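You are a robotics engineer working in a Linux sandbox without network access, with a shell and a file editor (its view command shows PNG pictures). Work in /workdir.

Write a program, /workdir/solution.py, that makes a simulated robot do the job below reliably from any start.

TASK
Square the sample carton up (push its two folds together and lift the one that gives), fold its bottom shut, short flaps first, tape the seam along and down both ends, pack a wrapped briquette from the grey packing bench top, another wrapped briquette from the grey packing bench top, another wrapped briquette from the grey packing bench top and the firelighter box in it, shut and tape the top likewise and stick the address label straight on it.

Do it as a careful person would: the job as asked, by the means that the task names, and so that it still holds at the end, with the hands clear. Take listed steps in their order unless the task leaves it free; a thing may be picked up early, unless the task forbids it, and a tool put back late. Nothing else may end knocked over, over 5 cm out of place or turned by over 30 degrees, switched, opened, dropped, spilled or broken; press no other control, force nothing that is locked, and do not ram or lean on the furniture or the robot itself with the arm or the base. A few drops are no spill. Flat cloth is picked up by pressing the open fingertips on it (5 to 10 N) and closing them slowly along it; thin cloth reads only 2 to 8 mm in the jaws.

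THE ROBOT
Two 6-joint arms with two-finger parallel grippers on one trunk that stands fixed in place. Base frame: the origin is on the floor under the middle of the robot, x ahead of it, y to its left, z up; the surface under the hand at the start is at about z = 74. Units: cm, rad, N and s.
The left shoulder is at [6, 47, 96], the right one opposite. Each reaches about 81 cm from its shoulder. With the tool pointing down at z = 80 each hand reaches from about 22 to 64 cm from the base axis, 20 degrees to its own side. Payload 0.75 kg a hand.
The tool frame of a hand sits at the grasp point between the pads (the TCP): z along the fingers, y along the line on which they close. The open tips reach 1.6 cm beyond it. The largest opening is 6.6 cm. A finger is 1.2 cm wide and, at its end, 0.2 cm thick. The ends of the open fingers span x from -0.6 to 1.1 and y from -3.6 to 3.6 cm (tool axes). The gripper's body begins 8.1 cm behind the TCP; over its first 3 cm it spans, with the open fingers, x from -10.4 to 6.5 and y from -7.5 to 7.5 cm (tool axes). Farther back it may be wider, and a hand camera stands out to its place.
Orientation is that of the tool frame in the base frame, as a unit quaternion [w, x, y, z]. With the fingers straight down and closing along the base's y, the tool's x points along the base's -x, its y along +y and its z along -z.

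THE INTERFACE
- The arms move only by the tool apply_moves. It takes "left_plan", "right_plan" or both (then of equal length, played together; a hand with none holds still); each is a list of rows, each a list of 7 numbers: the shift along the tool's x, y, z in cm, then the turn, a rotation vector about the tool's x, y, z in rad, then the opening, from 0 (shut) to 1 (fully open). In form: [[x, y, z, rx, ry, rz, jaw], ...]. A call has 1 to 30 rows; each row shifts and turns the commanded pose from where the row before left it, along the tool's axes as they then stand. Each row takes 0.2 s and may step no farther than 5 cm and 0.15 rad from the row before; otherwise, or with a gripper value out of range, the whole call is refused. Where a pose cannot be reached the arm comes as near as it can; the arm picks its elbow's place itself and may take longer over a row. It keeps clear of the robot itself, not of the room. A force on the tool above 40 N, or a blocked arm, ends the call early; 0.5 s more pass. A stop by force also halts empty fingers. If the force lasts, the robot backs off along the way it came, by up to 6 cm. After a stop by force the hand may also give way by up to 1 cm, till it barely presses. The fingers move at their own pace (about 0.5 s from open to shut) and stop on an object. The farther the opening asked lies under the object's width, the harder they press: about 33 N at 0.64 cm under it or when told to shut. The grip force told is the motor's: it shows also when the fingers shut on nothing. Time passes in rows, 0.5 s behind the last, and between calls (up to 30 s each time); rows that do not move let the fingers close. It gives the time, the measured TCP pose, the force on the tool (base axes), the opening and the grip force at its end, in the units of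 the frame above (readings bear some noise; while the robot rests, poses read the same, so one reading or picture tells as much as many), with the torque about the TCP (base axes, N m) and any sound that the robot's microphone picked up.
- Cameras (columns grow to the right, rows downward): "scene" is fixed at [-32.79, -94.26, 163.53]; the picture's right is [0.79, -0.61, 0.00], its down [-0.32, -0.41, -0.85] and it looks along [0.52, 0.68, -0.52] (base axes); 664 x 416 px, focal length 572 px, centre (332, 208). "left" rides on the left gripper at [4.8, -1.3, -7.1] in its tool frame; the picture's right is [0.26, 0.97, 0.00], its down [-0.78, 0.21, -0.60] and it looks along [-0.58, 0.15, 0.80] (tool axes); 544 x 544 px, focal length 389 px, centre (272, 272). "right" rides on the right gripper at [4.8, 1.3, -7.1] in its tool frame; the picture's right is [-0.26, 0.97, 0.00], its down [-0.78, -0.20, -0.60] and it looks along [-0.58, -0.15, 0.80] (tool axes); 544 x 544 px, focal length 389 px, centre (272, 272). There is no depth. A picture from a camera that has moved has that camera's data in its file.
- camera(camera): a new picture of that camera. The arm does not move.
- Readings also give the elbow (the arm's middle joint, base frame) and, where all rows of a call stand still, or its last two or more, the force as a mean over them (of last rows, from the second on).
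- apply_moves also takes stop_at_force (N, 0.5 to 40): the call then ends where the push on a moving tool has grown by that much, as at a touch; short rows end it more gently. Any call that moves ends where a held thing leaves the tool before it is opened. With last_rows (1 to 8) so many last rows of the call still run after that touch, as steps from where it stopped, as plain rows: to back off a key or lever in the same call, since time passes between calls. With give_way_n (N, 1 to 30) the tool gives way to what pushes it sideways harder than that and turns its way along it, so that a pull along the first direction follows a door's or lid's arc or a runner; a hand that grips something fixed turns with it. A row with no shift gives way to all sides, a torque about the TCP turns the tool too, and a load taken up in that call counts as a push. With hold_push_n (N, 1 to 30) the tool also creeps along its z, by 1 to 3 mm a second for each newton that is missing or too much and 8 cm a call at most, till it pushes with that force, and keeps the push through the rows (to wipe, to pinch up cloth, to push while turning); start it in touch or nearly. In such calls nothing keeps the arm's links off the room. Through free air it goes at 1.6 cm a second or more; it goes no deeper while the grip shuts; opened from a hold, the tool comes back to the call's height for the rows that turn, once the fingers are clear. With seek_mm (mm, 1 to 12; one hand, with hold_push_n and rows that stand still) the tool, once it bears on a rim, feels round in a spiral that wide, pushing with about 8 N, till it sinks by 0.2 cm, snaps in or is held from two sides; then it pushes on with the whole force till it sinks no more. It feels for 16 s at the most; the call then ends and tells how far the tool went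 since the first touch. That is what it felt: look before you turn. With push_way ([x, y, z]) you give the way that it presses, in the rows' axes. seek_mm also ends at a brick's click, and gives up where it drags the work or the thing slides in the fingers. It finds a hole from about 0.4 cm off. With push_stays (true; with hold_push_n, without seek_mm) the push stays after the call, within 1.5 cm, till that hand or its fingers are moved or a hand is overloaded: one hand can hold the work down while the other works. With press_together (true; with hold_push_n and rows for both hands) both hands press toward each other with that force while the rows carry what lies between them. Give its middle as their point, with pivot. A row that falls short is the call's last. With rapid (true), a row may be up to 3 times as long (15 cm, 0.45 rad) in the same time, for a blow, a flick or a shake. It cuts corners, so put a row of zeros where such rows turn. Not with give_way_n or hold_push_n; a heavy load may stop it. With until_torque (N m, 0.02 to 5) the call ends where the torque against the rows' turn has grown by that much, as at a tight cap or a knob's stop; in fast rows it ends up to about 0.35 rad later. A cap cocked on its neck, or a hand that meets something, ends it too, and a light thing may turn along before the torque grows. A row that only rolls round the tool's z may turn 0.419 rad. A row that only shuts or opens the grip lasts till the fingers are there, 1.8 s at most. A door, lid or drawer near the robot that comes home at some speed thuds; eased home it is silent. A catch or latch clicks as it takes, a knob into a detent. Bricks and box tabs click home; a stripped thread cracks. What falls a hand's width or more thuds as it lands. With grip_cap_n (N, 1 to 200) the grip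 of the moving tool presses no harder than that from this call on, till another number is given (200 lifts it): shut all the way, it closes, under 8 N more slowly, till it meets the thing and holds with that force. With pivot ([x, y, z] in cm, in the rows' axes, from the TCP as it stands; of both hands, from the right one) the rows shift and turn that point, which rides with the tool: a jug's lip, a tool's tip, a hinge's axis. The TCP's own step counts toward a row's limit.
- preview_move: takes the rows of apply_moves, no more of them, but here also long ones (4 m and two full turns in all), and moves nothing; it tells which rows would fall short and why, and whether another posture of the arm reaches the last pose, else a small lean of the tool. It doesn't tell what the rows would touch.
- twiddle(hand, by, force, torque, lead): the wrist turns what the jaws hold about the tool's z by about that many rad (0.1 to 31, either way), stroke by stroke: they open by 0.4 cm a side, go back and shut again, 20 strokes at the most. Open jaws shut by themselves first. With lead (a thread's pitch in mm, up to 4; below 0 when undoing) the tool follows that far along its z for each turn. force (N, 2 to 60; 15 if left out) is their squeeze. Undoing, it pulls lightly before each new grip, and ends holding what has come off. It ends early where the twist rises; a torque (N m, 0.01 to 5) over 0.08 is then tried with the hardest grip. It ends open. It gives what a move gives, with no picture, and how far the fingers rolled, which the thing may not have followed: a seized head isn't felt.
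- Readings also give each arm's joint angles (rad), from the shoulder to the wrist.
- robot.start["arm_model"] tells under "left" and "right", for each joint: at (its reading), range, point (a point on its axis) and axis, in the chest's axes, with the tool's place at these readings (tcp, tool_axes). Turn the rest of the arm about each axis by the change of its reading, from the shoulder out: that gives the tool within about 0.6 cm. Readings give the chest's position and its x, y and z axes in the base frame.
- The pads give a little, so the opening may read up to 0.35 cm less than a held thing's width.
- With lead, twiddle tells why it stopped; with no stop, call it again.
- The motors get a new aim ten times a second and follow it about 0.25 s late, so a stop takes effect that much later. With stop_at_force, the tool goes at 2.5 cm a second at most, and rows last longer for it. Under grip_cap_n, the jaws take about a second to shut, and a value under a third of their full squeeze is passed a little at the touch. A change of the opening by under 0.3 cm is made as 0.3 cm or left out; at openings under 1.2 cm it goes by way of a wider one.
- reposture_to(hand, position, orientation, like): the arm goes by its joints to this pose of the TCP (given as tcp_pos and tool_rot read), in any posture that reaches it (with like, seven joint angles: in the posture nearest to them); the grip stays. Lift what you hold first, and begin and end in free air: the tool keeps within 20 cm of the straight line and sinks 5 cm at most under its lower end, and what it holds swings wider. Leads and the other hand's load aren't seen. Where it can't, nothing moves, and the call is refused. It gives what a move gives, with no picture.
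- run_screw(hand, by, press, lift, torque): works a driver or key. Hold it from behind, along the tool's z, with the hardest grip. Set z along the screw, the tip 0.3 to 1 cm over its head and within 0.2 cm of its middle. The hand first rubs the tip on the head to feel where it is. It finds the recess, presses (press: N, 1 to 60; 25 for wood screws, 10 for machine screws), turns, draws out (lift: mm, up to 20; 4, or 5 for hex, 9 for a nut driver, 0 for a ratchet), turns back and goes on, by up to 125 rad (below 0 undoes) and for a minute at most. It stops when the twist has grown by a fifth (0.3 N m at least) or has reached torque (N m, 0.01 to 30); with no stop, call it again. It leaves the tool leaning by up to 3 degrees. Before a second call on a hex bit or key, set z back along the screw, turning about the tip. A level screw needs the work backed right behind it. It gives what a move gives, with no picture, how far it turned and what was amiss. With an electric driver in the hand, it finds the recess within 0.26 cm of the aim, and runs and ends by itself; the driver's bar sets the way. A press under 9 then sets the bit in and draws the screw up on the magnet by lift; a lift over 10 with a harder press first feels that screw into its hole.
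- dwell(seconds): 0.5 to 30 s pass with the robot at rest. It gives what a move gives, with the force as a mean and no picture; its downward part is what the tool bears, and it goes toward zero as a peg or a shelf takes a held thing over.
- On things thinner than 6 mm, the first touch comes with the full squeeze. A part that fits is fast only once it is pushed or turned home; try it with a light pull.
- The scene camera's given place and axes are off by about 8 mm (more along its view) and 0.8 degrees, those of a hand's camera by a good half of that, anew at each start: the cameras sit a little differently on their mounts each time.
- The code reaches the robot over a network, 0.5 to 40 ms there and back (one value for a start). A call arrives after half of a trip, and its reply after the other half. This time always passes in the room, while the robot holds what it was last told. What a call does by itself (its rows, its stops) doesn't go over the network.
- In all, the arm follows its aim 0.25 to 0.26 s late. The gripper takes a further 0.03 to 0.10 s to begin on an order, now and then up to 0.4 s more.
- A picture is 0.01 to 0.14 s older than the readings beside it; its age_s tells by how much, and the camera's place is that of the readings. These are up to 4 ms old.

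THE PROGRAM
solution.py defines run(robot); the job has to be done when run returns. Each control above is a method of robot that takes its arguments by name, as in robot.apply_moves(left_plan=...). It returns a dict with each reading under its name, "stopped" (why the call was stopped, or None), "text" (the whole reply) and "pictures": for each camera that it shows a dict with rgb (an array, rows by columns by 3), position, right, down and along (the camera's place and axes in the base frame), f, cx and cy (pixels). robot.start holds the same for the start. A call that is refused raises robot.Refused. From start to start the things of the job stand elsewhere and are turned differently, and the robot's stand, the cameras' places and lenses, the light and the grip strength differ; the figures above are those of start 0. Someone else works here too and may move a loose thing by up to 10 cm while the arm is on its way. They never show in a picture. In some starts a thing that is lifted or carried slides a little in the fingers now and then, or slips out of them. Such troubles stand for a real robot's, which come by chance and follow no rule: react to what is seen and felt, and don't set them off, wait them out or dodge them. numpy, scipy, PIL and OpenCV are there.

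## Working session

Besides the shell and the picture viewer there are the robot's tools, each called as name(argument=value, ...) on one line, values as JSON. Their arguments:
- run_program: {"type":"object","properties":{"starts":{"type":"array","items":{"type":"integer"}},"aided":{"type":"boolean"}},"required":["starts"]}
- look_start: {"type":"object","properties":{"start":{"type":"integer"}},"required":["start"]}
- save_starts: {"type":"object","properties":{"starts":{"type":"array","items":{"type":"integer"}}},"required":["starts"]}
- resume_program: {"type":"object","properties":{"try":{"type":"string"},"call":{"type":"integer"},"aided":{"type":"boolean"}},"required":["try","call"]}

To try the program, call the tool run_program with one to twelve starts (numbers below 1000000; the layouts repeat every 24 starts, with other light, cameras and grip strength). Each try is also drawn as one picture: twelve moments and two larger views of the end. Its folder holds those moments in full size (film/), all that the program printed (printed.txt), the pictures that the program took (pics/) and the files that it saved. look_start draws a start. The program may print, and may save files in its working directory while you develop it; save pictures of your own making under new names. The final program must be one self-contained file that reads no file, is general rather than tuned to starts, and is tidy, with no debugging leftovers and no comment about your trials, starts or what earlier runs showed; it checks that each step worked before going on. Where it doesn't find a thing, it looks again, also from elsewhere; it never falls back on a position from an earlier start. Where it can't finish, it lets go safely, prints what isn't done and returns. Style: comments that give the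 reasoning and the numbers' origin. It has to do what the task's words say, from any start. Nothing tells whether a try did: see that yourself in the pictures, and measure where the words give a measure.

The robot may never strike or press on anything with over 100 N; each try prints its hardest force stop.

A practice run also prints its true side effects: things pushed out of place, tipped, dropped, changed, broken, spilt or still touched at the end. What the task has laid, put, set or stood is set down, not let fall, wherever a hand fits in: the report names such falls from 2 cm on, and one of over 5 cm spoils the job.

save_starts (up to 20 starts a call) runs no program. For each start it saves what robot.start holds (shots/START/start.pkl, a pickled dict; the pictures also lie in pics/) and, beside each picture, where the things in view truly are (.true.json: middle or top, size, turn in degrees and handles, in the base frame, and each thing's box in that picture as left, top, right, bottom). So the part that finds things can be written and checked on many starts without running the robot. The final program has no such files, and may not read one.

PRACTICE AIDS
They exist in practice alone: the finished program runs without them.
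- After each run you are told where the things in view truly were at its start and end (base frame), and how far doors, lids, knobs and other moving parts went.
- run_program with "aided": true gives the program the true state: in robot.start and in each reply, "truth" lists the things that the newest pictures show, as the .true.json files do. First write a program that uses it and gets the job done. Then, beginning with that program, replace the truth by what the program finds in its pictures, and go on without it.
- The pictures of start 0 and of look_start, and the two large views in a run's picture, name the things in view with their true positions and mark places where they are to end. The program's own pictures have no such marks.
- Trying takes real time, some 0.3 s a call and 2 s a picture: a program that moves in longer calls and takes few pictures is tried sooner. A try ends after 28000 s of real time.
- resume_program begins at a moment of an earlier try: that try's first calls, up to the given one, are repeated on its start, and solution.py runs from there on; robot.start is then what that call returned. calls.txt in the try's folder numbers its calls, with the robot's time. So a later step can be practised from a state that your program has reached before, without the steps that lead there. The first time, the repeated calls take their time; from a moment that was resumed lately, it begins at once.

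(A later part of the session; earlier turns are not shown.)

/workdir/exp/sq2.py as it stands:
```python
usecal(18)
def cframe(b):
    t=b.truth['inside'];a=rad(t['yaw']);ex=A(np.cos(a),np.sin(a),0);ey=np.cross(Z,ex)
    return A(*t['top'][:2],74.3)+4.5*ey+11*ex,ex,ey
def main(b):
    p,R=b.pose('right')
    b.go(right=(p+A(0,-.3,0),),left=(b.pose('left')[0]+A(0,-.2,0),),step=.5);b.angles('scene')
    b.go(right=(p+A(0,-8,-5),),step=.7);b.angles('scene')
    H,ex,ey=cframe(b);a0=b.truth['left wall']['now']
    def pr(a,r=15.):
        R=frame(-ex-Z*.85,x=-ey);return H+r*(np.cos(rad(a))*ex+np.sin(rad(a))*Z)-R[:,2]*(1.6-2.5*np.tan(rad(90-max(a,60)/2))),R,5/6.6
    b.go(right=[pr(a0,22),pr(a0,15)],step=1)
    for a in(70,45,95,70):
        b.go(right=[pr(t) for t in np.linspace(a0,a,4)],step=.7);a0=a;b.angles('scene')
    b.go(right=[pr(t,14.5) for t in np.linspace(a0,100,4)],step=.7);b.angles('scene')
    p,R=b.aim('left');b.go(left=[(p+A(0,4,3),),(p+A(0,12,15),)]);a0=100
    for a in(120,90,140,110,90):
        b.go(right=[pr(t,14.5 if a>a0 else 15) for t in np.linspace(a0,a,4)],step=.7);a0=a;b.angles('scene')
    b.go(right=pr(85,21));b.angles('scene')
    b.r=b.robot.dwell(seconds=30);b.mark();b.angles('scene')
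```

```bash
cd /workdir && cat exp/dv.py && ./tr 91 && cat tmp/sq2.py && cat d2.py && cat sim.py
```

```text
NAMES=('front','left','back','right')
def truecarton(T,old=None):
    sk=[T[k]['now'] if k!='back wall' else 180-T[k]['now'] for k in('left wall','right wall','back wall') if k in T]
    C=Carton(Pose(),np.mean(sk) if sk else old.skew if old else 90);A=[];B=[];DA=[];DB=[]
    for i,k in enumerate(NAMES):
        f=C.wall(i)[0];w=T.get(k+' wall' if i else 'sample carton')
        if w: A.append(f.p-.15*f.y);B.append(w['centre'])
        if w and i: DA.append(-Z);DB.append(w['axis'])
        for e,n in((BOTTOM,'bottom'),(TOP,'top')):
            t=T.get(f'{k} {n} flap');C.flaps[e][i]=t['now'] if t else np.nan
            if t: g=C.flap(e,i);A+=[g.p-.15*f.y,g.p-.15*f.y+3.8*g.z];B+=[t['pivot'],t['centre']];DA.append(-g.x);DB.append(t['axis'])
    A=np.array(A);B=np.array(B,float)
    R=Rotation.align_vectors(np.vstack([B-B.mean(0),5*np.array(DB)]),np.vstack([A-A.mean(0),5*np.array(DA)]))[0].as_matrix()
    C.pose=Pose(B.mean(0)-R@A.mean(0),R);return C
def why(j,ways,touch=(),ignore=(),poke=()):
    rows=interpolate({h:j.aims(h,w) for h,w in ways.items()},2.5,.2);H={};out='';paths=j.rate(ways,99)[1]
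    for h,(P,R,g,_) in rows.items():
        Q=paths[h];low=JOINT_LOW.copy();low[2]=ELBOW_OFFSET+.3;m=np.minimum(Q-low,JOINT_HIGH-Q);k=np.unravel_index(m.argmin(),m.shape)
        out+=f' {h[0]}/{len(Q)}:'+(f' joint{k[1]} r{k[0]} {20*m.min():.1f};' if m.min()<.05 else '')+(f' wrist {wrist_room(Q):.1f};' if wrist_room(Q)<1 else '');c,r=H[h]=j.hull(h,Q,g)
        for n,b in j.world.items():
            if n in ignore: continue
            d=box_distance(c,b)-r
            if n=='robot': d[:,:ARM]-=1.7
            if n in touch: d[:,:FINGERS]=99;d[:,FINGERS+len(BODY)+9:]=99
            if n in poke: d[:,[0,len(FINGER)]]=99
            k=np.unravel_index(d.argmin(),d.shape)
            if d.min()<1: out+=f' {n} r{k[0]} s{k[1]} {d.min():.1f};'
    if len(H)==2:
        (c,r),(c2,r2)=H['left'],H['right'];d=norm(c[:,:,None]-c2[:,None])-r[:,None]-r2-1;k=np.unravel_index(d.argmin(),d.shape)
        if d.min()<1: out+=f' apart {[int(v) for v in k]} {d.min():.1f}'
    return out
ALLWHY=0
def reason(e):
    tb=e.__traceback__;o=' <'
    while tb:
        f=tb.tb_frame;o+=f' {f.f_code.co_name}';L=f.f_locals
        if f.f_code.co_name=='go' and 'Q' in L and 'cannot reach' in str(e):
            Q=L['Q'];low=JOINT_LOW.copy();low[2]=ELBOW_OFFSET+.1;m=np.minimum(Q-low,JOINT_HIGH-Q);k=np.unravel_index(m.argmin(),m.shape);o+=f' joint{k[1]}={Q[k]:.2f} r{k[0]}/{len(Q)}'
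        if f.f_code.co_name=='roll': o+=str(L['track'][-1])
        tb=tb.tb_next
    return o+'>'
def fl(v): return '['+' '.join('%.0f'%x for x in v)+']'
def f1(v): return '['+' '.join('%.1f'%x for x in v)+']'
class Job(Job):
    k=0;loud=1
    def shoot(s,hand):
        v=super().shoot(hand);s.robot.acc={**s.robot.__dict__.get('acc',{}),**s.robot.fresh};return v
    def choose(s,what,options,make,*a,**kw):
        options=list(options);kinds={k:v for k,v in kw.items() if k in('touch','poke','ignore')};quiet=what=='look' or GOODS[0] in kw.get('ignore',())
        try: o=super().choose(what,options,make,*a,**kw)
        except Trouble:
            if ALLWHY and what!='look':
                for o in options[:ALLWHY]: print('     ',[x for x in o if not isinstance(x,Aim)],why(s,make(*o),**kinds))
            if not quiet and options: o=max(options,key=lambda o:s.rate(make(*o),**kinds)[0]);print('  NO ROOM',what,[x for x in o if not isinstance(x,Aim)],why(s,make(*o),**kinds))
            raise
        r=0 if quiet else s.rate(make(*o),**kinds)[0]
        if not quiet and (s.loud>1 or s.loud and r<-.3): print('  ',what,[x for x in o if not isinstance(x,Aim)],'%.1f'%r,why(s,make(*o),**kinds))
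        return o
    def attempt(s,what,step,*a):
        def wrapped(*a):
            try: return step(*a)
            except (Trouble,s.robot.Refused) as e: print('  !!',f'#{s.robot.n}',reason(e));raise
        return super().attempt(what,wrapped,*a)
    def see_carton(s):
        s.robot.acc={}
        try: return super().see_carton()
        finally:
            C=s.carton;t=''
            if any('flap' in k for k in s.robot.acc):
                T=truecarton(s.robot.acc,C);t='err '+f1([*(C.pose.p-T.pose.p),bearing(C.pose.x)-bearing(T.pose.x)])+' true %.0f '%T.skew+fl(T.flaps[C.up or 1])+(' TILT %.2f'%T.pose.z[2] if .02<abs(T.pose.z[2])<.999 else '')
            if s.loud: print(f'  #{s.robot.n} carton',f1([*C.pose.p[:2],bearing(C.pose.x)]),'%.0f'%C.skew,fl(C.flaps[C.up or 1]),'sh %.2f'%LAST[0],t)
    def see(s,name,hand):
        super().see(name,hand);P=s.things[name];key={'tape gun':'red tape gun','label':'address label'}.get(name,name if 'box' in name else 'wrapped briquette')
        T=[t for t in (s.robot.pics[-1]['truth'] or []) if t['name']==key] if s.robot.pics else [];e=''
        if T: t=min(T,key=lambda t:norm(P.p-t['centre']));e='err '+f1([*(P.p-t.get('handles',[t['centre']])[0])[:2],(bearing(P.x)-t['yaw']+45)%90-45])
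        if s.loud: print(f'  #{s.robot.n} {name}',f1([*P.p[:2],bearing(P.x)]),e)
    def stuck_label(s):
        r=super().stuck_label()
        if r: q=s.carton.lid.inv()@r;print(f'  #{s.robot.n} LABEL',f1([*q.p[:2],(bearing(q.x)+90)%180-90]))
        return r
LAST=[0]
_fc=fit_carton
def fit_carton(v,g):
    r=_fc(v,g);k=id(v[-1]);LAST[:]=[max(r[1],LAST[0]) if LAST[-1] is v[-1] else r[1],v[-1]];return r
_fg=fit_held_gun
def fit_held_gun(v,t,g):
    r=_fg(v,t,g);N=GUN_HOLD.pose.inv();r and print('   in hand',f1(r@GUN_ROLLER-N@GUN_ROLLER),f1(np.degrees(rotvec(r.R@N.R.T))));return r
UPTO=99;VERB=()
def main(j):
    S=j.steps()
    while j.k<min(len(S),UPTO):
        s=j.robot;s.verbose=j.k in VERB;s.states[s.n]=plain({k:v for k,v in j.__dict__.items() if k not in('robot','reply')})
        if j.loud: print(f'== {j.k} {S[j.k][0]} @{s.n} t={j.reply["t"]}')
        if not j.attempt(*S[j.k]): print('GAVE UP');break
        j.k+=1
    if j.gun_home and UPTO>50: j.attempt('gun',j.return_gun)
    j.attempt('finish',j.finish)
    print('END',j.robot.n,j.reply['t'])
def trace(j,lid,tag=''):
    s=j.robot;s.camera(camera='scene');T=s.fresh;o=f'#{s.n} {tag}'
    t=T.get('red tape gun')
    if t and 'left' in j.held:
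        W=j.where('left');a,b=W.inv()@t['handles'][0],W.inv()@t['centre'];N=GUN_HOLD.pose.inv()
        R=Rotation.align_vectors([b-a],[N.R@vec(9.34,1.7,0)])[0].as_matrix();G=lid.inv()@W@Pose(a,R@N.R)
        o+=' roller '+f1(G@GUN_ROLLER-1.15*Z)+' tilt %.0f'%np.degrees(np.arctan2(-G.x[0],-G.x[2]))+' inh '+f1(np.degrees(rotvec(R)))
    if any('flap' in k for k in T):
        C=truecarton(T,j.carton);o+=' C '+f1([*(lid.inv()@C.lid.p),bearing(C.pose.x)-bearing(lid.x)])+fl(C.flaps[C.up or 1])
    print(o,'F',fl(np.array(j.reply['left_ft_force'])@lid.R),'g%.2f'%j.opening('left'),j.heard)
def traced(cls):
    class T(cls):
        def go(s,step=2.,turn=.1,rest=0,**w):
            if s.k in TRACE and list(w)==['left'] and 'left' in s.held and s.arms['right'].push.any() and isinstance(w['left'],list):
                heard='';lid=s.carton.lid
                for a in w['left']:
                    super().go(step,turn,rest,left=[a]);heard+=s.heard;G=lid.inv()@a.pose@s.held['left'][1].pose.inv()
                    trace(s,lid,f1((G@GUN_ROLLER-1.15*Z)[::2])+fl((a.push[:3]@lid.R)[::2]))
                s.heard=heard
            else: super().go(step,turn,rest,**w)
    return T
TRACE=();Job=traced(Job)
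## start120
  NO ROOM turn the carton [(15, 5, 10, 0), (15, -5, 40, 90)]  l/23: carton r15 s7 0.9; r/23: joint1 r2 -0.2; carton r12 s7 0.2;
  NO ROOM turn the carton [(15, 5, 10, 0), (15, -10, 25, 90)]  l/17: r/17: joint1 r2 -0.2; robot r10 s26 -0.2; carton r7 s7 0.5;
  !! #271  < tack take_gun>
tack the bottom shut: the tape gun has turned in the fingers.
  !! #380  < tape>
tape the bottom: the tape is not all along the seam and down both ends.
  NO ROOM turn the carton over [(20, -40, 40), (0, -40, 40)]  l/39: r/39: wrist 0.7; robot r0 s18 -0.5;
  !! #453  < open_top stand turning_ways choose_pair >
turn the carton over and open its top: there is no room to turn the carton over.
  !! #463  < open_top stand turning_ways choose_pair >
  !! #473  < open_top stand turning_ways choose_pair >
GAVE UP
END 482 1056.1
## start121
  !! #120  < square>
square the carton: the carton does not stay square.
  !! #140  < square>
  !! #160  < square>
GAVE UP
END 169 317.2
## start122
  !! #120  < square>
square the carton: the carton does not stay square.
  !! #140  < square>
  !! #160  < square>
GAVE UP
END 169 321.8
## start125
  !! #128  < square>
square the carton: the carton does not stay square.
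  !! #148  < square>
  !! #168  < square>
GAVE UP
END 177 343.8
## start127
  #756 LABEL [-0.9 3.1 0.6]
  #771 LABEL [-0.4 2.9 -0.5]
END 778 1791.5
## start129
  !! #120  < square go go play>
square the carton: stopped in row 11 (right hand): the force on the tool passed its limit at 40 N (the readings are from after the stop); the commanded pose is now the me
  !! #328  < tape roll_tape go go joint2=0.19 r13/14>
tape the bottom: the right arm cannot reach along its way.
  !! #392  < tape roll_tape go go joint2=0.19 r13/14>
  !! #455  < tape roll_tape go go joint2=0.19 r13/14>
GAVE UP
END 469 1112.5
## start130
  !! #111  < square>
square the carton: the carton does not stay square.
  !! #131  < square>
  !! #151  < square>
GAVE UP
END 161 321.6
## start132
  !! #129  < square>
square the carton: the carton does not stay square.
  !! #149  < square>
  !! #169  < square>
GAVE UP
END 178 347.4
## start135
  #679 LABEL [-0.0 2.9 0.3]
  #695 LABEL [0.2 3.0 0.3]
END 702 1647.3
## start137
  !! #120  < square>
square the carton: the carton does not stay square.
  !! #140  < square>
  !! #160  < square>
GAVE UP
END 186 389.0
## start139
  !! #108  < square>
square the carton: the carton does not stay square.
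  !! #128  < square>
  !! #148  < square>
GAVE UP
END 157 284.6
## start141
  !! #204  < fold_long>
fold the bottom's long flaps: a long flap has not folded.
  !! #264  < tack take_gun>
tack the bottom shut: the tape gun has turned in the fingers.
  !! #767  < tape>
tape the top: the tape is not all along the seam and down both ends.
  !! #816  < return_gun put follow go go play>
put the tape gun back: stopped in row 20 (left hand): the held thing left the tool; the commanded pose is now the measured one.
  !! #819  < return_gun put follow begin travel>
put the tape gun back: the left arm finds no clear way.
  !! #821  < return_gun put follow begin travel>
  !! #826  < tape look begin travel>
tape the top: the left arm finds no clear way.
  !! #832  < tape take_gun begin travel>
GAVE UP
  !! #834  < return_gun put follow begin travel>
gun: the left arm finds no clear way.
  !! #836  < return_gun put follow begin travel>
  !! #838  < return_gun put follow begin travel>
  !! #842  < finish recover put follow begin travel>
finish: the left arm finds no clear way.
  !! #846  < finish recover put follow begin travel>
  !! #850  < finish recover put follow begin travel>
END 852 1961.7
exec(open('/workdir/d2.py').read())
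import re
for run in map(int,sys.argv[1:]):
  for d in sorted(glob.glob(f'runs/{run:03d}_start*')):
    st=d.split('start')[1];T=open(d+'/out.txt').read();m=re.search(r'== 2.*@(\d+)',T)
    if not m: continue
    L=load(run,st);o=f'{run}:{st}';k=0
    for n,name,r in L['log']:
        if n>int(m[1]) and name=='apply_moves' and len(L['states'][n]['carton_was'])==3 and k<3:
            S=unplain(L['states'][n]);x=S['carton'].pose.x;k+=1;W=[]
            for h in HANDS:
                A=S['arms'][h];W.append((A.tool(np.delete(r[h+'_joint angles'],2))@TOE,A.tool()@TOE))
            if k==1: o+=' '+f1([*S['carton'].pose.p[:2],bearing(x)])
            o+=f" | span {norm(W[0][0]-W[1][0]):.1f}/{norm(W[0][1]-W[1][1]):.1f} zl{W[0][0][2]-74:.1f} zr{W[1][0][2]-74:.1f} F{np.array(r['left_ft_force'])@x:.0f} {'STOP' if r['stopped'] else ''}"
    print(o)
import glob,pickle,sys,json
from PIL import Image,ImageDraw
for _f in sorted(glob.glob('/workdir/src2/*.py'))+['/workdir/exp/dv.py']: exec(compile(open(_f).read(),_f,'exec'))
def load(run,st='*'):
    return pickle.load(open(glob.glob(f'/workdir/runs/{int(run):03d}_start{st}')[0]+'/log.pkl','rb'))
def sheet(ims,cols,name='a.png',scale=1.,labels=None):
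    ims=[cv2.resize(np.ascontiguousarray(i),None,fx=scale,fy=scale,interpolation=cv2.INTER_AREA if scale<1 else cv2.INTER_CUBIC) for i in ims]
    h=max(i.shape[0] for i in ims);w=max(i.shape[1] for i in ims);S=np.zeros((h*-(-len(ims)//cols),w*cols,3),np.uint8)
    for k,i in enumerate(ims):
        if i.ndim==2: i=np.dstack([i]*3)
        if labels: cv2.putText(i,str(labels[k]),(3,14),0,.5,(0,255,0),1)
        S[k//cols*h:k//cols*h+i.shape[0],k%cols*w:k%cols*w+i.shape[1]]=i
    Image.fromarray(S).save('/workdir/tmp/'+name)
class Fake:
    class Refused(Exception): pass
def jobat(run,call,st='*'):
    L=load(run,st);r=Fake();r.start=[x[2] for x in L['log'] if x[0]<=call][-1]
    j=object.__new__(globals().get('Job',Mover));Mover.__init__(j,r);j.__dict__.update(unplain(L['states'][call]));return j
def mkviews(run,st,j=None,sel=None):
    L=load(run,st);V=[]
    arms=j.arms if j else unplain(L['states'][max(L['states'])])['arms']
    for p in L['pics']:
        h=p['cam']
        if h=='scene' or (sel and not sel(p)): continue
        r=p['read'];q=lambda h:np.delete(r[h+'_joint angles'],2);o=OTHER[h]
        if arms[h].camera is None: arms[h].camera=arms[h].tool(q(h),False).inv()@Pose(p['position'],axes(p['along'],x=p['right']))
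        v=View(p,arms[h],q(h),r[h+'_finger_gap'],arms[o].spheres(q(o),r[o+'_finger_gap']));v.truth=p['truth'];v.n=p['n'];v.pic=p;V.append(v)
    return V
def masked(v):
    im=v.rgb.copy();im[cv2.morphologyEx(v.free,cv2.MORPH_GRADIENT,np.ones((3,3)))>0]=(0,255,0);return np.clip(im,0,255).astype(np.uint8)
def prep(V):
    arms=[[v.arm for v in V if v.arm.hand==h][0] for h in HANDS]
    for a in arms:
        a.mount=a.camera;T=np.hstack([v.tones()[:2,v.free>0][:,::50] for v in V[:6] if v.arm is a]);a.cast=np.median(T[:,T[0]<np.median(T[0])],1)
    return arms
def truths(V):
    T={};B={}
    for v in V:
        for t in v.truth or []:
            if t['name']=='wrapped briquette': B[tuple(t['centre'])]=t
            else: T[t['name'].replace('sample carton ','')]=t
    return T,list(B.values())
def draw(v,solids,im=None,col=(255,0,255)):
    im=masked(v) if im is None else im
    for s in solids: cv2.polylines(im,[cv2.convexHull(np.int32((v.project(s)*8).round()))],True,col,1,cv2.LINE_AA,3)
    return im
def calviews(run,st):
    import os
    f=f'/workdir/tmp/cv{run}_{st}.pkl';V=mkviews(run,st);arms=prep(V)
    for v in V:
        T=Pose(v.pic['position'],axes(v.pic['along'],x=v.pic['right']))@v.arm.mount.inv();v.q=v.arm.solve(T.p[None],T.R[None],v.q[3])[0];v.place()
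    if os.path.exists(f):
        A,x=pickle.load(open(f,'rb'))
        for a,b in zip(arms,unplain(A)): a.__dict__.update(b.__dict__)
        for v in V: v.place();v.mask()
    else:
        x=calibrate(arms,V,find_flat_carton(V[:6]))[0];pickle.dump((plain(arms),x),open(f,'wb'))
    T,B=truths(V);C=truecarton(T);F=flat(x[:2],x[2],0)@flat(C.pose.p,bearing(C.pose.x),0).inv()
    return V,T,B,F,x[:3]
def ortho(V,frame,a,b,res=.1):
    us,vs=np.meshgrid(np.arange(-a,a,res),np.arange(b,-b,-res));P=frame@np.stack([us,vs,us*0],-1)
    def q(v):
        u=v.project(P[::10,::10]).astype(np.float32);return cv2.remap(v.free,u,None,cv2.INTER_NEAREST).mean()+unit(v.pose.p-frame.p)[2]*.7
    v=max(V,key=q);u=v.project(P).astype(np.float32);t=v.tones();t[2]-=np.median(t[2][v.free>0]);t[:2]-=v.arm.cast[:,None,None]
    return cv2.remap(v.rgb,u,None,cv2.INTER_LINEAR).astype(np.uint8),cv2.remap(np.float32(t.transpose(1,2,0).copy()),u,None,cv2.INTER_LINEAR),us,vs
def plan_view(j,extra=(),s=4):
    im=np.full((150*s,80*s,3),255,np.uint8);P=lambda p:np.int32(np.c_[(p[:,0]-10)*s,(95-p[:,1])*s])
    for x in range(20,90,10): cv2.line(im,((x-10)*s,0),((x-10)*s,150*s),(225,)*3);cv2.putText(im,str(x),((x-10)*s,150*s-3),0,.3,(0,0,0))
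    for y in range(-50,100,10): cv2.line(im,(0,(95-y)*s),(80*s,(95-y)*s),(225,)*3);cv2.putText(im,str(y),(0,(95-y)*s),0,.3,(0,0,0))
    cv2.line(im,(int((j.front-10)*s),0),(int((j.front-10)*s),150*s),(0,150,0))
    for n,B in list(j.world.items())+[('x',extra)]:
        if n in('bench','robot'): continue
        for b in B: cv2.polylines(im,[cv2.convexHull(P(corners_of(b)))],True,(200,120,0) if n=='carton' else (255,0,255) if n=='x' else (0,0,0))
    return im
def pv(p,S):
    arms=unplain(S['arms']);h=p['cam'];r=p['read'];q=lambda h:np.delete(r[h+'_joint angles'],2);o=OTHER[h];a=arms[h]
    T=camera_pose(p)@a.mount.inv();Q=Arm(h).solve(T.p[None],T.R[None],q(h)[3])[0]
    v=View(p,a,Q,r[h+'_finger_gap'],arms[o].spheres(q(o),r[o+'_finger_gap']));v.truth=p['truth'] or [];v.n=p['n'];v.S=S;v.k=S['k'] or 0;v.raw=p['rgb'];return v
def batch(run,sts='*'):
    for f in sorted(glob.glob(f'/workdir/tmp/P{run}_{sts}.pkl')): yield f.split('_')[-1][:-4],pickle.load(open(f,'rb'))
# ideal-robot, ideal-perception dry run of the plans: sim.py START...
exec(open('/workdir/d2.py').read())
import os,time
def world(st):
    f=f'/workdir/tmp/w{st}.pkl'
    if not os.path.exists(f):
        V,T,B,F,x=calviews(62,st);r=Fake();r.start=load(62,st)['log'][-1][2];j=Job(r);j.arms={v.arm.hand:v.arm for v in V}
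        j.note_carton(flat_carton(*x));j.front,j.usable,fx=find_room(V);j.world.update(fx)
        for n in KINDS: j.note(n,KINDS[n].find(V,j.free_cells(n)))
        pickle.dump((r.start,plain({k:v for k,v in j.__dict__.items() if k not in('robot','reply')})),open(f,'wb'))
    return pickle.load(open(f,'rb'))
class R:
    class Refused(Exception): pass
    n=0;states={}
    def any(s,**kw):
        o=dict(s.start);o['stopped']=None;s.n+=1
        for h,a in j.arms.items():
            o[h+'_joint angles']=np.insert(a.q,2,0);o[h+'_finger_gap']=KINDS[j.held[h][0]].width if h in j.held else a.gap
            for row in kw.get(h+'_plan',[]): assert np.linalg.norm(row[:3])<=5 and np.linalg.norm(row[3:6])<=.15 and 0<=row[6]<=1,row
        return o
    apply_moves=dwell=reposture_to=any
class Ideal(Job):
    def shoot(s,hand): return type("V",(),dict(mask=lambda *a,**k:0,leave_out_right_of=lambda *a:0))()
    def see(s,name,hand): p=s.things[name].p;s.look(hand,p,p+27*Z+8*unit(s.arms[hand].shoulder-p))
    def see_carton(s): return Looker.see_carton(s)
    def attempt(s,what,step,*a):
        t=time.time()
        try: step(*a)
        except Trouble as e: print('FAIL',what,e,reason(e));return False
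        if time.time()-t>8: print('   slow',what,round(time.time()-t))
        return True
    def drag(s,g): a=s.carton.pose;super().drag(g);b=s.carton.pose;print('   drag',fl([*a.p[:2],bearing(a.x)]),fl([*b.p[:2],bearing(b.x)]))
    def shift(s,n,*a): p=s.things[n].p;super().shift(n,*a);P=s.things[n];print('   shift',n[:5],fl(p[:2]),fl([*P.p[:2],bearing(P.x)]))
    def choose_spot(s): super().choose_spot();print('   spot',f1([*s.spot.p[:2],bearing(s.spot.x)]))
swing_flaps=lambda v,g:g;fit_carton=lambda v,g:(g,1);fit_held_gun=lambda v,t,g:g;taped=lambda *a:True
Kind.refine=lambda s,v,p,d:(flat(p,d,s.z),1)
STUCK_LABEL.find=lambda *a:j.carton.lid@flat((0,3),0,0)
ALLWHY=int(os.environ.get('W',0));Ideal.loud=int(os.environ.get('L',0));UPTO=int(os.environ.get('U',99))
for st in sys.argv[1:]:
    print('#### start',st);r=R();r.start,S=world(int(st));j=Ideal(r);j.__dict__.update(unplain(S));j.k=1;main(j)
```

```bash
cd /workdir && cat src2/b_arm.py src2/d_things.py
```

```text
# ----------------------------------------------------------------------------------------------
# One arm: kinematics, joint errors and a hull of spheres
# ----------------------------------------------------------------------------------------------

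# Link lengths, the elbow's offset angle and the joint ranges are those of
# robot.start["arm_model"]. Its third joint is fixed, which leaves six.
UPPER_ARM, FOREARM, HAND, ELBOW_OFFSET = 30.585, 30.0, 19.97, 0.1959
JOINT_LOW = vec(-3.054, -1.815, 0.035, -3.054, -1.832, -3.054)
JOINT_HIGH = vec(3.054, 1.2217, 3.106, 3.054, 2.199, 3.054)
OPEN = 6.6  # widest opening of the jaws

# The servos stop short by a dead band and sag under the arm's weight. Both were fitted to the
# difference between commanded and read joint angles in free air, and are added to each command.
DEAD_BAND = np.radians([0.12, 0.53, 0.42, 0.18, 0.18, 0.15])
SAG_PER_NM = np.radians([0, 0.15, 0.13, 0.5, 0.3, 0])
# Under a push they give way like springs (fitted to the torque readings). A hand presses with a
# chosen force, and stays in place, when its command lies that much beyond what it touches.
GIVE_PER_NM = np.radians([0.8, 0.2, 0.25, 0.9, 0.45, 5.0])

# Spheres (x, y, z, radius) round the gripper in the tool frame, measured in pictures that one
# hand took of the other. A finger's y counts outward from its pad.
FINGER = vec((.25, .1, 1.15, .5), (.2, .5, -.3, .9), (.9, 1.2, -2.3, 1), (-.8, 1.2, -2.3, 1),
             (1.8, 1.55, -4.5, 1.2), (-1.7, 1.55, -4.5, 1.2))
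BODY = vec(*[(0, y, -8.4, 1.8) for y in (-6.2, -3.7, -1.2, 1.2, 3.7, 6.2)],  # rail
           *[(x, y, z, 1.9) for x, z in ((-10, -11), (-7.6, -11.9)) for y in (-.8, .8)],  # mount
           (-5, 0, -12, 1.6), (-1.2, 0, -11.3, 3), (0, 0, -15.5, 3.8), (0, 0, -20, 3.6))  # motors
TOOL_IN_WRIST = np.column_stack([-Z, Y, X])


def spin(axis, angles):
    """Rotations about a coordinate axis (0, 1 or 2), one for each angle."""
    i, j = (axis + 1) % 3, (axis + 2) % 3
    R = np.zeros((len(angles), 3, 3))
    R[:, axis, axis] = 1
    R[:, i, i] = R[:, j, j] = np.cos(angles)
    R[:, j, i] = np.sin(angles)
    R[:, i, j] = -R[:, j, i]
    return R


class Arm:
    """Joint angles are always the motors' readings; poses are true ones, as far as calibrated."""

    def __init__(self, hand):
        self.hand = hand
        self.side = 1.0 if hand == "left" else -1.0
        self.sign = vec(-self.side, 1, 1, -self.side, 1, -self.side)  # the left arm is mirrored
        self.shoulder = vec(6, 47 * self.side, 96)
        self.offset = np.zeros(6)  # true joint angles less the readings
        self.shift = np.zeros(3)  # true place of the shoulder less the given one
        self.mount = self.camera = None  # the camera's given and true pose in the tool frame
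        self.cast = np.zeros(2)  # how warm and how red the grey bench looks to that camera
        self.q = None  # where the arm was last sent
        self.gap = OPEN  # the opening last asked for
        self.load = np.zeros((0, 4))  # spheres round what the hand holds, in the tool frame
        self.steepest = 90  # how far down (degrees) the fingers may point as they carry that
        self.push = np.zeros(6)  # the force (N) and torque (N cm) it was last told to exert
        self.sent = None  # the pose the robot has as its command
        self.trend = np.zeros(6)  # each joint's last direction, for the dead band

    def chain(self, Q, true=True):
        """TCP, tool axes, joint centres (shoulder, elbow, wrist) and joint axes for rows of Q."""
        a = (np.atleast_2d(Q) + self.offset * true) * self.sign
        shoulder = np.tile(self.shoulder + self.shift * true, (len(a), 1))
        waist = spin(2, a[:, 0])
        elbow = shoulder + UPPER_ARM * (waist @ spin(1, a[:, 1] + ELBOW_OFFSET))[:, :, 2]
        fore = waist @ spin(1, a[:, 1] + a[:, 2] - np.pi / 2) @ spin(0, a[:, 3])
        wrist = elbow + FOREARM * fore[:, :, 0]
        R = fore @ spin(1, a[:, 4]) @ spin(0, a[:, 5]) @ TOOL_IN_WRIST
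        joint_axes = np.stack([waist[:, :, 2], waist[:, :, 1], waist[:, :, 1], fore[:, :, 0],
                               fore[:, :, 1], R[:, :, 2]], 1) * self.sign[:, None]
        return wrist + HAND * R[:, :, 2], R, (shoulder, elbow, wrist), joint_axes

    def tool(self, q=None, true=True):
        p, R = self.chain(self.q if q is None else q, true)[:2]
        return Pose(p[0], R[0])

    def sag(self, q, push=np.zeros(6)):
        """How far each joint gives under a push and the links' weights (kg, of a ViperX 300)."""
        p, R, centres, joint_axes = self.chain(q, False)
        (s, e, w), z = [c[0] for c in centres], R[0, :, 2]
        joints, torque = np.array([s, s, e, w, w, w]), np.zeros(6)
        links = ((.79, s + .68 * (e - s)), (.32, e + .35 * (w - e)), (.41, e + .84 * (w - e)),
                 (.115, w + 4.7 * z), (.6, w + 11 * z))
        for n, (mass, centre) in enumerate(links, 2):
            torque[:n] += mass * .0981 * np.cross(centre - joints[:n], joint_axes[0, :n])[:, 2]
        pushing = ((np.cross(p - joints, push[:3]) + push[3:]) * joint_axes[0]).sum(1) / 100
        return SAG_PER_NM * torque - GIVE_PER_NM * pushing

    def solve(self, P, R, roll=None, flip=1):
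        """Joint angles along the tool places P and axes R, without a jump of the wrist.

        The forearm's roll goes on from `roll`, else `flip` picks one of the two wrist postures.
        Where the wrist is nearly straight the roll follows only in part: an exact answer
        would spin it round for the sake of a degree.
        """
        z = R[:, :, 2]
        for _ in range(2):
            w = P - HAND * z - self.shoulder - self.shift
            d = np.clip(norm(w), 1, UPPER_ARM + FOREARM - 1e-6)
            slope = np.arctan2(np.hypot(w[:, 0], w[:, 1]), w[:, 2])
            upper = slope - np.arccos((UPPER_ARM**2 + d * d - FOREARM**2) / (2 * UPPER_ARM * d))
            lower = slope + np.arccos((FOREARM**2 + d * d - UPPER_ARM**2) / (2 * FOREARM * d))
            waist = np.arctan2(w[:, 1], w[:, 0])
            fore = spin(2, waist) @ spin(1, lower - np.pi / 2)
            M = fore.transpose(0, 2, 1) @ R @ TOOL_IN_WRIST.T
            exact = np.arctan2(flip * M[:, 1, 0], -flip * M[:, 2, 0])
            now = exact[0] if roll is None else (roll + self.offset[3]) * self.sign[3]
            rolls = np.zeros(len(P))
            for i, bent in enumerate(1 - M[:, 0, 0] ** 2):
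                now += ((exact[i] - now + np.pi / 2) % np.pi - np.pi / 2) * min(1, bent / .12**2)
                rolls[i] = now
            pitch = np.arctan2(M[:, 1, 0] * np.sin(rolls) - M[:, 2, 0] * np.cos(rolls), M[:, 0, 0])
            wrist = spin(0, rolls) @ spin(1, pitch)
            z = (fore @ wrist)[:, :, 0]
        rest = wrist.transpose(0, 2, 1) @ M
        twist = np.unwrap(np.arctan2(rest[:, 2, 1] - rest[:, 1, 2], rest[:, 1, 1] + rest[:, 2, 2]))
        upper -= ELBOW_OFFSET
        angles = np.column_stack([waist, upper, lower - upper, rolls, pitch, twist])
        return angles * self.sign - self.offset

    def spheres(self, Q, gap):
        """Centres (rows of Q, spheres, 3) and radii: the fingers, the body, the arm, the load."""
        p, R, (shoulder, elbow, wrist), _ = self.chain(Q)
        lens = vec((5.2, -1.4 * self.side, -8, 1.3))
        parts = np.vstack([FINGER, FINGER * vec(1, -1, 1, 1), BODY, lens, self.load])
        local = np.tile(parts[:, :3], (len(p), 1, 1))
        local[:, :FINGERS, 1] += np.reshape(gap, (-1, 1)) / 2 * np.sign(parts[:FINGERS, 1])
        centres = p[:, None] + local @ R.transpose(0, 2, 1)
        links = [elbow + t * (wrist - elbow) for t in (0, .2, .4, .55, .7, .85)]
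        links += [shoulder + t * (elbow - shoulder) for t in (.6, .8)]
        n = len(parts) - len(self.load)
        return (np.concatenate([centres[:, :n], np.stack(links, 1), centres[:, n:]], 1),
                np.r_[parts[:n, 3], np.full(len(links), 3.4), parts[n:, 3]])


FINGERS = 2 * len(FINGER)  # so many of an arm's spheres are the fingers'
ARM = FINGERS + len(BODY) + 9  # and so many its own, before those of its load


def joint_room(Q):
    """Least angle left to a joint's end. The elbow's is 0.3 rad short of the stretched arm."""
    low = JOINT_LOW.copy()
    low[2] = ELBOW_OFFSET + 0.3
    return np.minimum(Q - low, JOINT_HIGH - Q).min()


def wrist_room(Q):
    """A nearly straight wrist counts as little room (cm); one at an end, or spinning, as none."""
    spinning = np.abs(np.diff(Q[:, 3])).max(initial=0)
    to_end = np.minimum(Q - JOINT_LOW, JOINT_HIGH - Q)[:, 3:].min()
    return min(0.6 + 5 * np.abs(Q[:, 4]).min(), 6 * (0.75 - spinning), 200 * (to_end - .02))


class Aim:
    """A point of a hand's way: its pose, its opening (None: as before) and the force it exerts."""

    def __init__(self, pose, gap=None, force=(0, 0, 0), at=(0, 0, 0)):
        self.pose, self.gap = pose, gap
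        self.push = np.r_[force, np.cross(pose.R @ at, force)]


def interpolate(ways, step, turn):
    """Cut lists of aims, one for each hand and played together, into rows: P, R, gaps, pushes."""
    count = max(len(way) for way in ways.values())
    ways = {hand: way + way[-1:] * (count - len(way)) for hand, way in ways.items()}
    rows = {hand: [(a.pose.p, a.pose.R, a.gap, a.push)] for hand, (a, *_) in ways.items()}
    for k in range(1, count):
        legs = {hand: (b.pose.p - a.pose.p, rotvec(a.pose.R.T @ b.pose.R), b.push - a.push)
                for hand, way in ways.items() for a, b in [way[k - 1:k + 1]]}
        n = max(1, *(math.ceil(max(norm(d) / step, norm(v) / turn, norm(f[:3]) / 3))
                     for d, v, f in legs.values()))
        for hand, (d, v, f) in legs.items():
            a, b = ways[hand][k - 1:k + 1]
            rows[hand] += [(a.pose.p + d * t, a.pose.R @ rot(v * t), b.gap, a.push + f * t)
                           for t in np.arange(1, n + 1) / n]
    return {hand: [np.array(column) for column in zip(*rows[hand])] for hand in ways}


# ----------------------------------------------------------------------------------------------
# The things of the job. Their sizes were measured in calibrated hand pictures.
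# ----------------------------------------------------------------------------------------------

LENGTH, WIDTH, BOARD = 22.0, 15.0, 0.3  # the carton's inside, and its card
LONG_HINGE, SHORT_HINGE = 5.1, 4.7  # from the middle of the walls to the flaps' creases
LID = 5.25  # and to the outside of the shut flaps
FLAP = 7.55
BOTTOM, TOP = -1, 1


class Carton:
    """x runs along the seams, z toward the top, from the middle. Walls 0 and 2 are the long ones.

    As the flat carton lies, wall 0 is on the bench and x points to the left fold.
    """

    def __init__(self, pose, skew):
        self.pose, self.skew = pose, skew  # skew: degrees between the walls at the two folds
        self.flaps = {end: np.zeros(4) for end in (BOTTOM, TOP)}  # degrees inward

    def wall(self, i):
        """The frame in the middle of a wall's inner face (y inward), and its half sizes."""
        a, b = LENGTH / 2 * X, WIDTH / 2 * heading(180 - self.skew)
        middle, along = ((-b, a), (a, b), (b, -a), (-a, -b))[i]
        frame = self.pose @ Pose(middle, axes(Z, x=along))
        return frame, norm(along), SHORT_HINGE if i % 2 else LONG_HINGE

    def flap(self, end, i, degrees=None):
        """The frame on a flap's crease: z out along the flap, y to its inner side."""
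        frame, _, hinge = self.wall(i)
        a = self.flaps[end][i] if degrees is None else degrees
        return frame @ Pose(end * hinge * Z, axes((0, sin(a), end * cos(a)), x=end * X))

    def panels(self):
        boxes = []
        for i in range(4):
            frame, half, hinge = self.wall(i)
            boxes.append(block(frame, (-half, -BOARD, -hinge), (half, 0, hinge)))
            boxes += [block(self.flap(end, i), (BOARD - half, -BOARD, 0), (half - BOARD, 0, FLAP))
                      for end in (BOTTOM, TOP)]
        return boxes

    def points(self):
        grid = vec(*itertools.product(np.linspace(-1, 1, 5), [0], (-1, 0, 1)))
        return np.vstack([frame @ (half * grid) for frame, half in self.panels()])

    def at(self, pose):
        other = copy.deepcopy(self)
        other.pose = pose
        return other

    def moved(self, shift, degrees):
        return self.at(Pose(self.pose.p + shift, about(Z, degrees) @ self.pose.R))

    def skewed(self, skew):
        """Lying on a wall, its middle rises with the skew."""
        other = self.at(self.pose + (not self.up) * WIDTH / 2 * (sin(skew) - sin(self.skew)) * Z)
        other.skew = skew
        return other

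    @property
    def up(self):
        """The end that is uppermost, or 0 while the carton lies on a wall."""
        return round(self.pose.z[2])

    @property
    def lid(self):
        """The upright frame in the middle of the upper end's seam, once that is shut."""
        return Pose(self.pose.p + LID * Z, axes(Z, x=self.pose.x))
```

```bash
cd /workdir && for r in 75 76 77 78 79 80 81 82 83 84 85 86 87 88 89 90; do grep -l "square the carton:" runs/0${r}_start*/out.txt 2>/dev/null; done; ./tr 81 | cut -c1-200; ./tr 78 | cut -c1-200
```

```text
runs/077_start58/out.txt
runs/077_start60/out.txt
runs/078_start72/out.txt
runs/078_start81/out.txt
runs/081_start108/out.txt
runs/084_start108/out.txt
## start100
  #694 LABEL [-0.5 2.4 -0.0]
  #715 LABEL [-0.4 2.4 -0.1]
END 722 1719.3
## start101
  !! #240  < tack take_gun fit_held_gun fit_held_gun>
tack the bottom shut: the tape gun does not sit in the hand as it should.
  !! #268  < tack take_gun fit_held_gun fit_held_gun>
  !! #296  < tack take_gun fit_held_gun fit_held_gun>
GAVE UP
END 310 668.5
## start103
  #739 LABEL [-0.4 2.6 -0.3]
  #754 LABEL [-0.3 2.6 -0.4]
END 761 1803.0
## start104
  !! #290  < return_gun put follow begin travel play>
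put the tape gun back: stopped in row 16 (left hand): the held thing left the tool; the commanded pose is now the measured one.
  !! #338  < return_gun see see seek>
put the tape gun back: the tape gun is not to be seen.
  !! #378  < return_gun see see seek>
  !! #559  < pack shift pick go go play>
pack the firelighter box: stopped in row 7 (right hand): the held thing left the tool; the commanded pose is now the measured one.
  !! #750  < tack take_gun pick_gun see see seek>
tack the top shut: the tape gun is not to be seen.
  !! #797  < tack take_gun pick_gun see see seek>
  !! #850  < tack take_gun pick_gun see see seek>
GAVE UP
  !! #890  < return_gun see see seek>
gun: the tape gun is not to be seen.
  !! #930  < return_gun see see seek>
  !! #970  < return_gun see see seek>
END 976 1911.8
## start105
  !! #115  < make_room>
make room: there is no place to square the carton.
  !! #124  < make_room>
  !! #132  < make_room>
GAVE UP
END 157 336.4
## start108
  !! #119  < square go go play>
square the carton: stopped in row 16 (left hand): the arm was blocked (hand on something outside); the commanded pose is now the measured one.
  !! #131  < square go go play>
  !! #143  < square go go play>
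square the carton: stopped in row 16 (right hand): the force on the tool passed its limit at 40 N (the readings are from after the stop); the commanded pose is now the me
GAVE UP
END 152 299.9
## start110
  #705 LABEL [-0.5 2.5 0.8]
  #720 LABEL [-0.2 2.5 0.0]
END 727 1738.8
## start116
  !! #468  < pack shift put follow begin travel play>
pack the firelighter box: stopped in row 7 (right hand): the held thing left the tool; the commanded pose is now the measured one.
  #708 LABEL [-0.1 2.5 0.3]
  #723 LABEL [-0.0 2.5 0.5]
END 730 1707.1
## start117
  !! #537  < pack let_go grip play>
pack the third briquette: stopped in row 1 (left hand): the force on the tool passed its limit at 49 N (the readings are from after the stop); the commanded pose is now t
  !! #594  < pack pick>
pack the third briquette: the first briquette is no longer where it was.
  !! #657  < pack pick>
GAVE UP
END 666 1332.3
## start96
  #735 LABEL [-0.2 3.4 0.3]
  #749 LABEL [-0.1 3.4 0.1]
END 756 1843.0
## start97
  #707 LABEL [-0.2 3.0 -1.0]
  #722 LABEL [-0.1 2.9 -1.1]
END 729 1694.0
## start99
  #703 LABEL [-0.7 2.9 0.7]
  #718 LABEL [-0.2 2.9 -0.0]
END 725 1715.5
## start72
  NO ROOM turn the carton [(15, 10, 10, 0), (15, -5, 40, 90)]  l/24: r/24: joint1 r2 -1.0; carton r2 s7 0.2;
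  NO ROOM turn the carton [(15, 10, 10, 0), (15, -10, 25, 90)]  l/23: r/23: joint1 r2 -0.4; robot r15 s26 -0.3; carton r2 s7 0.6;
  !! #162  < square>
square the carton: the carton does not stay square.
  !! #174  < square go go play>
square the carton: stopped in row 19 (left hand): the arm was blocked (hand on something outside); the commanded pose is now the measured one.
  !! #186  < square go go play>
square the carton: stopped in row 18 (left hand): the arm was blocked (hand on something outside); the commanded pose is now the measured one.
GAVE UP
## start74
END 744 1809.5
## start78
  !! #84  < make_room clear shift pick>
make room: the third briquette is no longer where it was.
  !! #98  < make_room clear shift pick>
END 759 1747.9
## start79
  !! #123  < make_room drag go go play>
make room: stopped in row 9 (left hand): the force on the tool passed its limit at 44 N (the readings are from after the stop); the commanded pose is now the measured one
  !! #546  < pack shift pick go go play>
pack the firelighter box: stopped in row 7 (right hand): the held thing left the tool; the commanded pose is now the measured one.
  !! #758  < tape put follow begin travel play>
tape the top: stopped in row 27 (left hand): the held thing left the tool; the commanded pose is now the measured one.
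END 859 1954.7
## start81
  !! #113  < survey seek>
find the things: the tape gun is not to be seen.
  !! #235  < make_room>
make room: the flat carton does not slide to its place.
  !! #285  < make_room>
  !! #338  < square>
square the carton: the carton does not stay square.
  !! #350  < square go go play>
square the carton: stopped in row 18 (left hand): the arm was blocked (hand on something outside); the commanded pose is now the measured one.
  !! #710  < pack shift put follow begin travel play>
pack the firelighter box: stopped in row 6 (right hand): the held thing left the tool; the commanded pose is now the measured one.
  !! #937  < tape>
tape the top: the tape is not all along the seam and down both ends.
  !! #1005  < tape>
  !! #1073  < tape>
GAVE UP
## start84
  !! #162  < fold_short stand>
fold the bottom's short flaps: the carton does not stand where it was set.
  !! #182  < fold_short stand>
  !! #202  < fold_short stand>
GAVE UP
## start86
  !! #632  < tack see_carton see_carton>
tack the top shut: the carton is not to be made out.
  !! #689  < tack see_carton see_carton>
  !! #745  < tack see_carton see_carton>
GAVE UP
## start87
  !! #662  < tape>
tape the top: the tape is not all along the seam and down both ends.
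END 751 1827.7
## start89
  !! #246  < tack take_gun begin travel play>
tack the bottom shut: stopped in row 4 (left hand): the held thing left the tool; the commanded pose is now the measured one.
END 743 1746.0
## start90
END 712 1661.5
## start93
  !! #483  < pack shift pick check_hold>
pack the firelighter box: the firelighter box is not in the hand.
  !! #501  < pack shift pick>
pack the firelighter box: the firelighter box is no longer where it was.
  !! #726  < tape>
tape the top: the tape is not all along the seam and down both ends.
  !! #781  < tape>
  !! #828  < tape put follow go go play>
tape the top: stopped in row 5 (left hand): the held thing left the tool; the commanded pose is now the measured one.
GAVE UP
## start94
END 704 1691.1
```

```bash
cd /workdir && ./py tmp/sq2.py 84 85 86 87 88 89 90 91 | cut -c1-220; for r in 81 84 85 86 91; do d=$(ls -d runs/0${r}_start* | head -1); echo $d; grep -n "for hand, side, first in zip" $d/solution.py; grep -n "^SQUARING_LEANS" $d/solution.py; grep -n "stop = (fold" $d/solution.py; done; ls -d runs/08[2-9]* runs/09*
```

```text
84:108 [36.8 22.0 66.9] | span 39.0/38.8 zl0.2 zr0.3 F0  | span 36.9/35.1 zl0.2 zr0.0 F7  | span 36.9/34.5 zl0.2 zr4.7 F7 
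91:120 [33.7 28.1 86.5] | span 34.9/33.9 zl1.7 zr9.5 F4  | span 34.5/33.5 zl3.5 zr9.6 F4  | span 16.0/14.6 zl17.4 zr15.2 F8 
91:121 [39.1 22.1 67.1] | span 36.7/33.9 zl1.4 zr9.3 F9  | span 36.6/33.5 zl3.3 zr9.5 F11  | span 39.4/38.8 zl0.9 zr0.5 F1 
91:122 [36.8 17.2 66.6] | span 36.7/33.9 zl1.4 zr9.5 F9  | span 36.7/33.5 zl3.1 zr9.6 F10  | span 39.4/38.8 zl0.6 zr0.6 F0 
91:125 [34.6 20.0 74.8] | span 36.6/33.9 zl1.6 zr9.3 F12  | span 36.7/33.5 zl3.2 zr9.3 F12  | span 39.5/38.8 zl1.1 zr0.5 F0 
91:127 [34.0 29.0 87.7] | span 35.0/33.9 zl1.7 zr9.2 F5  | span 34.5/33.5 zl3.4 zr9.6 F5  | span 15.9/14.6 zl17.4 zr15.0 F9 
91:129 [32.4 31.1 81.7] | span 37.8/33.9 zl0.3 zr0.7 F-0 STOP | span 38.0/38.0 zl5.2 zr0.7 F-0  | span 38.1/37.8 zl5.2 zr5.2 F-1 
91:130 [34.3 14.1 90.3] | span 36.7/33.9 zl1.3 zr9.4 F9  | span 36.6/33.5 zl3.1 zr9.8 F11  | span 39.1/38.8 zl0.9 zr0.8 F-0 
91:132 [38.3 22.0 65.9] | span 36.7/33.9 zl1.4 zr9.1 F11  | span 36.8/33.5 zl3.3 zr9.1 F12  | span 39.3/38.8 zl0.8 zr0.3 F1 
91:135 [36.0 29.0 73.1] | span 35.1/33.9 zl1.5 zr9.1 F6  | span 34.4/33.5 zl3.5 zr9.5 F5  | span 15.8/14.6 zl17.2 zr15.2 F10 
91:137 [34.0 23.0 88.1] | span 36.8/33.9 zl1.6 zr9.2 F11  | span 36.7/33.5 zl3.4 zr9.5 F12  | span 39.0/38.8 zl1.1 zr0.5 F0 
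91:139 [35.1 14.8 70.4] | span 36.8/33.9 zl1.2 zr9.3 F9  | span 36.9/33.5 zl3.0 zr9.8 F11  | span 39.2/38.8 zl0.9 zr0.5 F1 
91:141 [33.9 28.8 83.4] | span 34.7/33.9 zl1.8 zr9.2 F5  | span 34.3/33.5 zl3.6 zr9.4 F5  | span 15.9/14.6 zl17.4 zr15.2 F10 
runs/081_start100
1322:            for hand, side, first in zip(HANDS, (1, -1), first_leans)}
1607:SQUARING_LEANS = [(left, right) for right in (12, 20, 28, 40) for left in (23, 12)]
1308:    stop = (fold + .6, -.15, 0)
runs/084_start108
1322:            for hand, side, first in zip(HANDS, (1, -1), first_leans)}
1607:SQUARING_LEANS = [(left, right) for right in (12, 20, 28, 40) for left in (23, 12)]
1308:    stop = (fold + .6, -.15, 0)
runs/085_start104
1348:            for hand, side, first in zip(HANDS, (1, -1), (24, right_lean))}
1660:SQUARING_LEANS = [(12,), (20,), (28,), (40,)]  # the flatter, the farther the right hand reaches
1334:    stop = (fold + .6, -.15, 0)
runs/086_start104
1348:            for hand, side, first in zip(HANDS, (1, -1), (24, right_lean))}
1660:SQUARING_LEANS = [(12,), (20,), (28,), (40,)]  # the flatter, the farther the right hand reaches
1334:    stop = (fold + .6, -.15, 0)
runs/091_start120
1352:            for hand, side, first in zip(HANDS, (1, -1), (24, right_lean))}
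1665:SQUARING_LEANS = [(12,), (20,), (28,), (40,)]  # the flatter, the farther the right hand reaches
1338:    stop = (fold + .6, -.15, 0)
runs/082_start101
runs/083_start101
runs/084_start108
runs/085_start104
runs/086_start104
runs/087_start104
runs/088_start101
runs/089_start101
runs/090_start101
runs/091_start120
runs/091_start121
runs/091_start122
runs/091_start125
runs/091_start127
runs/091_start129
runs/091_start130
runs/091_start132
runs/091_start135
runs/091_start137
runs/091_start139
runs/091_start141
runs/092_start121
```

```bash
cd /workdir && cat runs/084_start108/out.txt | cut -c1-200 | head -60; grep -n "carton \[" runs/081_start108/out.txt
```

```text
== 2 square the carton @109 t=217.4
  #115 carton [36.8 22.0 66.9] 2 [0 0 0 0] sh 0.94 err [0.0 0.3 -0.0 0.5] true 2 [nan nan 0 -0]
   square the carton [12, 12] 1.3  l/39: r/39:
#119 C[-0.3 -0.1 0.6] x[10.0 -0.1 0.0] z[-0.1 -10.0 -0.0] sk2 | l[-9.1 -0.2 -0.1]d[0.1 -0.1 0.0][0 -1 1] | r[-9.2 -0.3 -0.1]d[-0.2 0.2 0.1][-2 1 1]
#121 C[1.5 0.0 0.7] x[10.0 0.0 0.2] z[0.0 -10.0 -0.0] sk2 | l[-8.4 0.2 -0.1]d[1.2 0.1 -0.0][7 1 3] | r[-7.7 -0.3 -0.1]d[-0.6 0.1 -0.1][-16 -0 3]
#123 C[1.8 -0.0 3.0] x[9.9 0.1 -1.1] z[0.1 -10.0 -0.0] sk2 | l[-8.5 0.1 -0.1]d[1.3 0.2 -0.0][7 -0 5] | r[-7.6 -0.3 -0.2]d[-1.2 0.0 -1.7][-12 1 -1]
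#125 C[2.5 -0.0 4.9] x[9.8 0.1 -2.1] z[0.1 -10.0 -0.0] sk2 | l[-8.5 0.1 -0.1]d[1.8 0.3 -0.0][9 1 7] | r[-7.6 -0.3 -0.3]d[-1.0 -0.0 -1.4][-21 0 2]
#127 C[-4.8 0.0 6.8] x[9.9 0.1 -1.6] z[0.1 -10.0 -0.0] sk2 | l[-8.4 0.3 -0.0]d[2.5 0.3 -0.5][11 -3 -4] | r[-7.6 -0.5 -0.1]d[-0.8 -0.0 -1.0][-4 -0 0]
#129 C[-2.3 -0.2 9.2] x[9.9 0.3 -1.0] z[0.3 -10.0 0.1] sk2 | l[-8.4 0.4 0.0]d[6.0 0.4 -0.7][29 1 -6] | r[-7.6 -0.5 -0.2]d[-1.8 -0.5 -2.2][-22 -2 2]
#130 l [41.1 31.9 84. ] d [ 2.7  7.2 -1.8] r11.4 F [ 3.  2. -2.] g 6.57 stopped in row 4 (left hand): the arm was blocked (hand on something outside); the command 
#130 r [30.7  7.5 89.4] d [-1.  -4.3 -3. ] r8.8 F [-0.  1. -0.] g 6.58 stopped in row 4 (left hand): the arm was blocked (hand on something outside); the command 
  !! #130  < wrapped square go go go play>
Trying to square the carton: stopped in row 4 (left hand): the arm was blocked (hand on something outside); the commanded pose is now the measured one.
#131 reposture left [ 0.    0.02  0.    0.01 -0.   -0.    0.  ]
#132 reposture right [ 0.    0.02  0.    0.01 -0.    0.    0.  ]
GAVE UP
#133 reposture left [ 0.    0.02  0.    0.01 -0.   -0.    0.  ]
#134 reposture right [ 0.    0.02  0.    0.01 -0.    0.    0.  ]
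END 136 250.8
3:  #79 carton [37.2 20.2 53.4] 2 [0 0 0 0] sh 0.92 err [0.0 0.3 -0.1 0.3] true 2 [nan nan 0 -0]
5:  #100 carton [35.4 20.1 53.3] 2 [0 0 0 0] sh 0.93 err [0.0 0.3 -0.1 0.3] true 2 [0 nan 0 -0]
6:  #109 carton [36.8 22.0 66.9] 2 [0 0 0 0] sh 0.92 err [0.0 0.3 -0.1 0.4] true 2 [0 0 0 -0]
8:  #115 carton [36.8 22.0 66.9] 2 [0 0 0 0] sh 0.94 err [0.0 0.3 -0.0 0.5] true 2 [nan nan 0 -0]
15:  #127 carton [36.0 20.2 69.3] 2 [0 0 0 0] sh 0.90 err [0.0 0.4 -0.0 0.6] true 2 [-0 0 0 -0]
22:  #139 carton [35.8 19.7 75.6] 3 [0 0 0 0] sh 0.94 err [0.0 0.3 0.0 0.4] true 2 [-0 0 -0 1]
```

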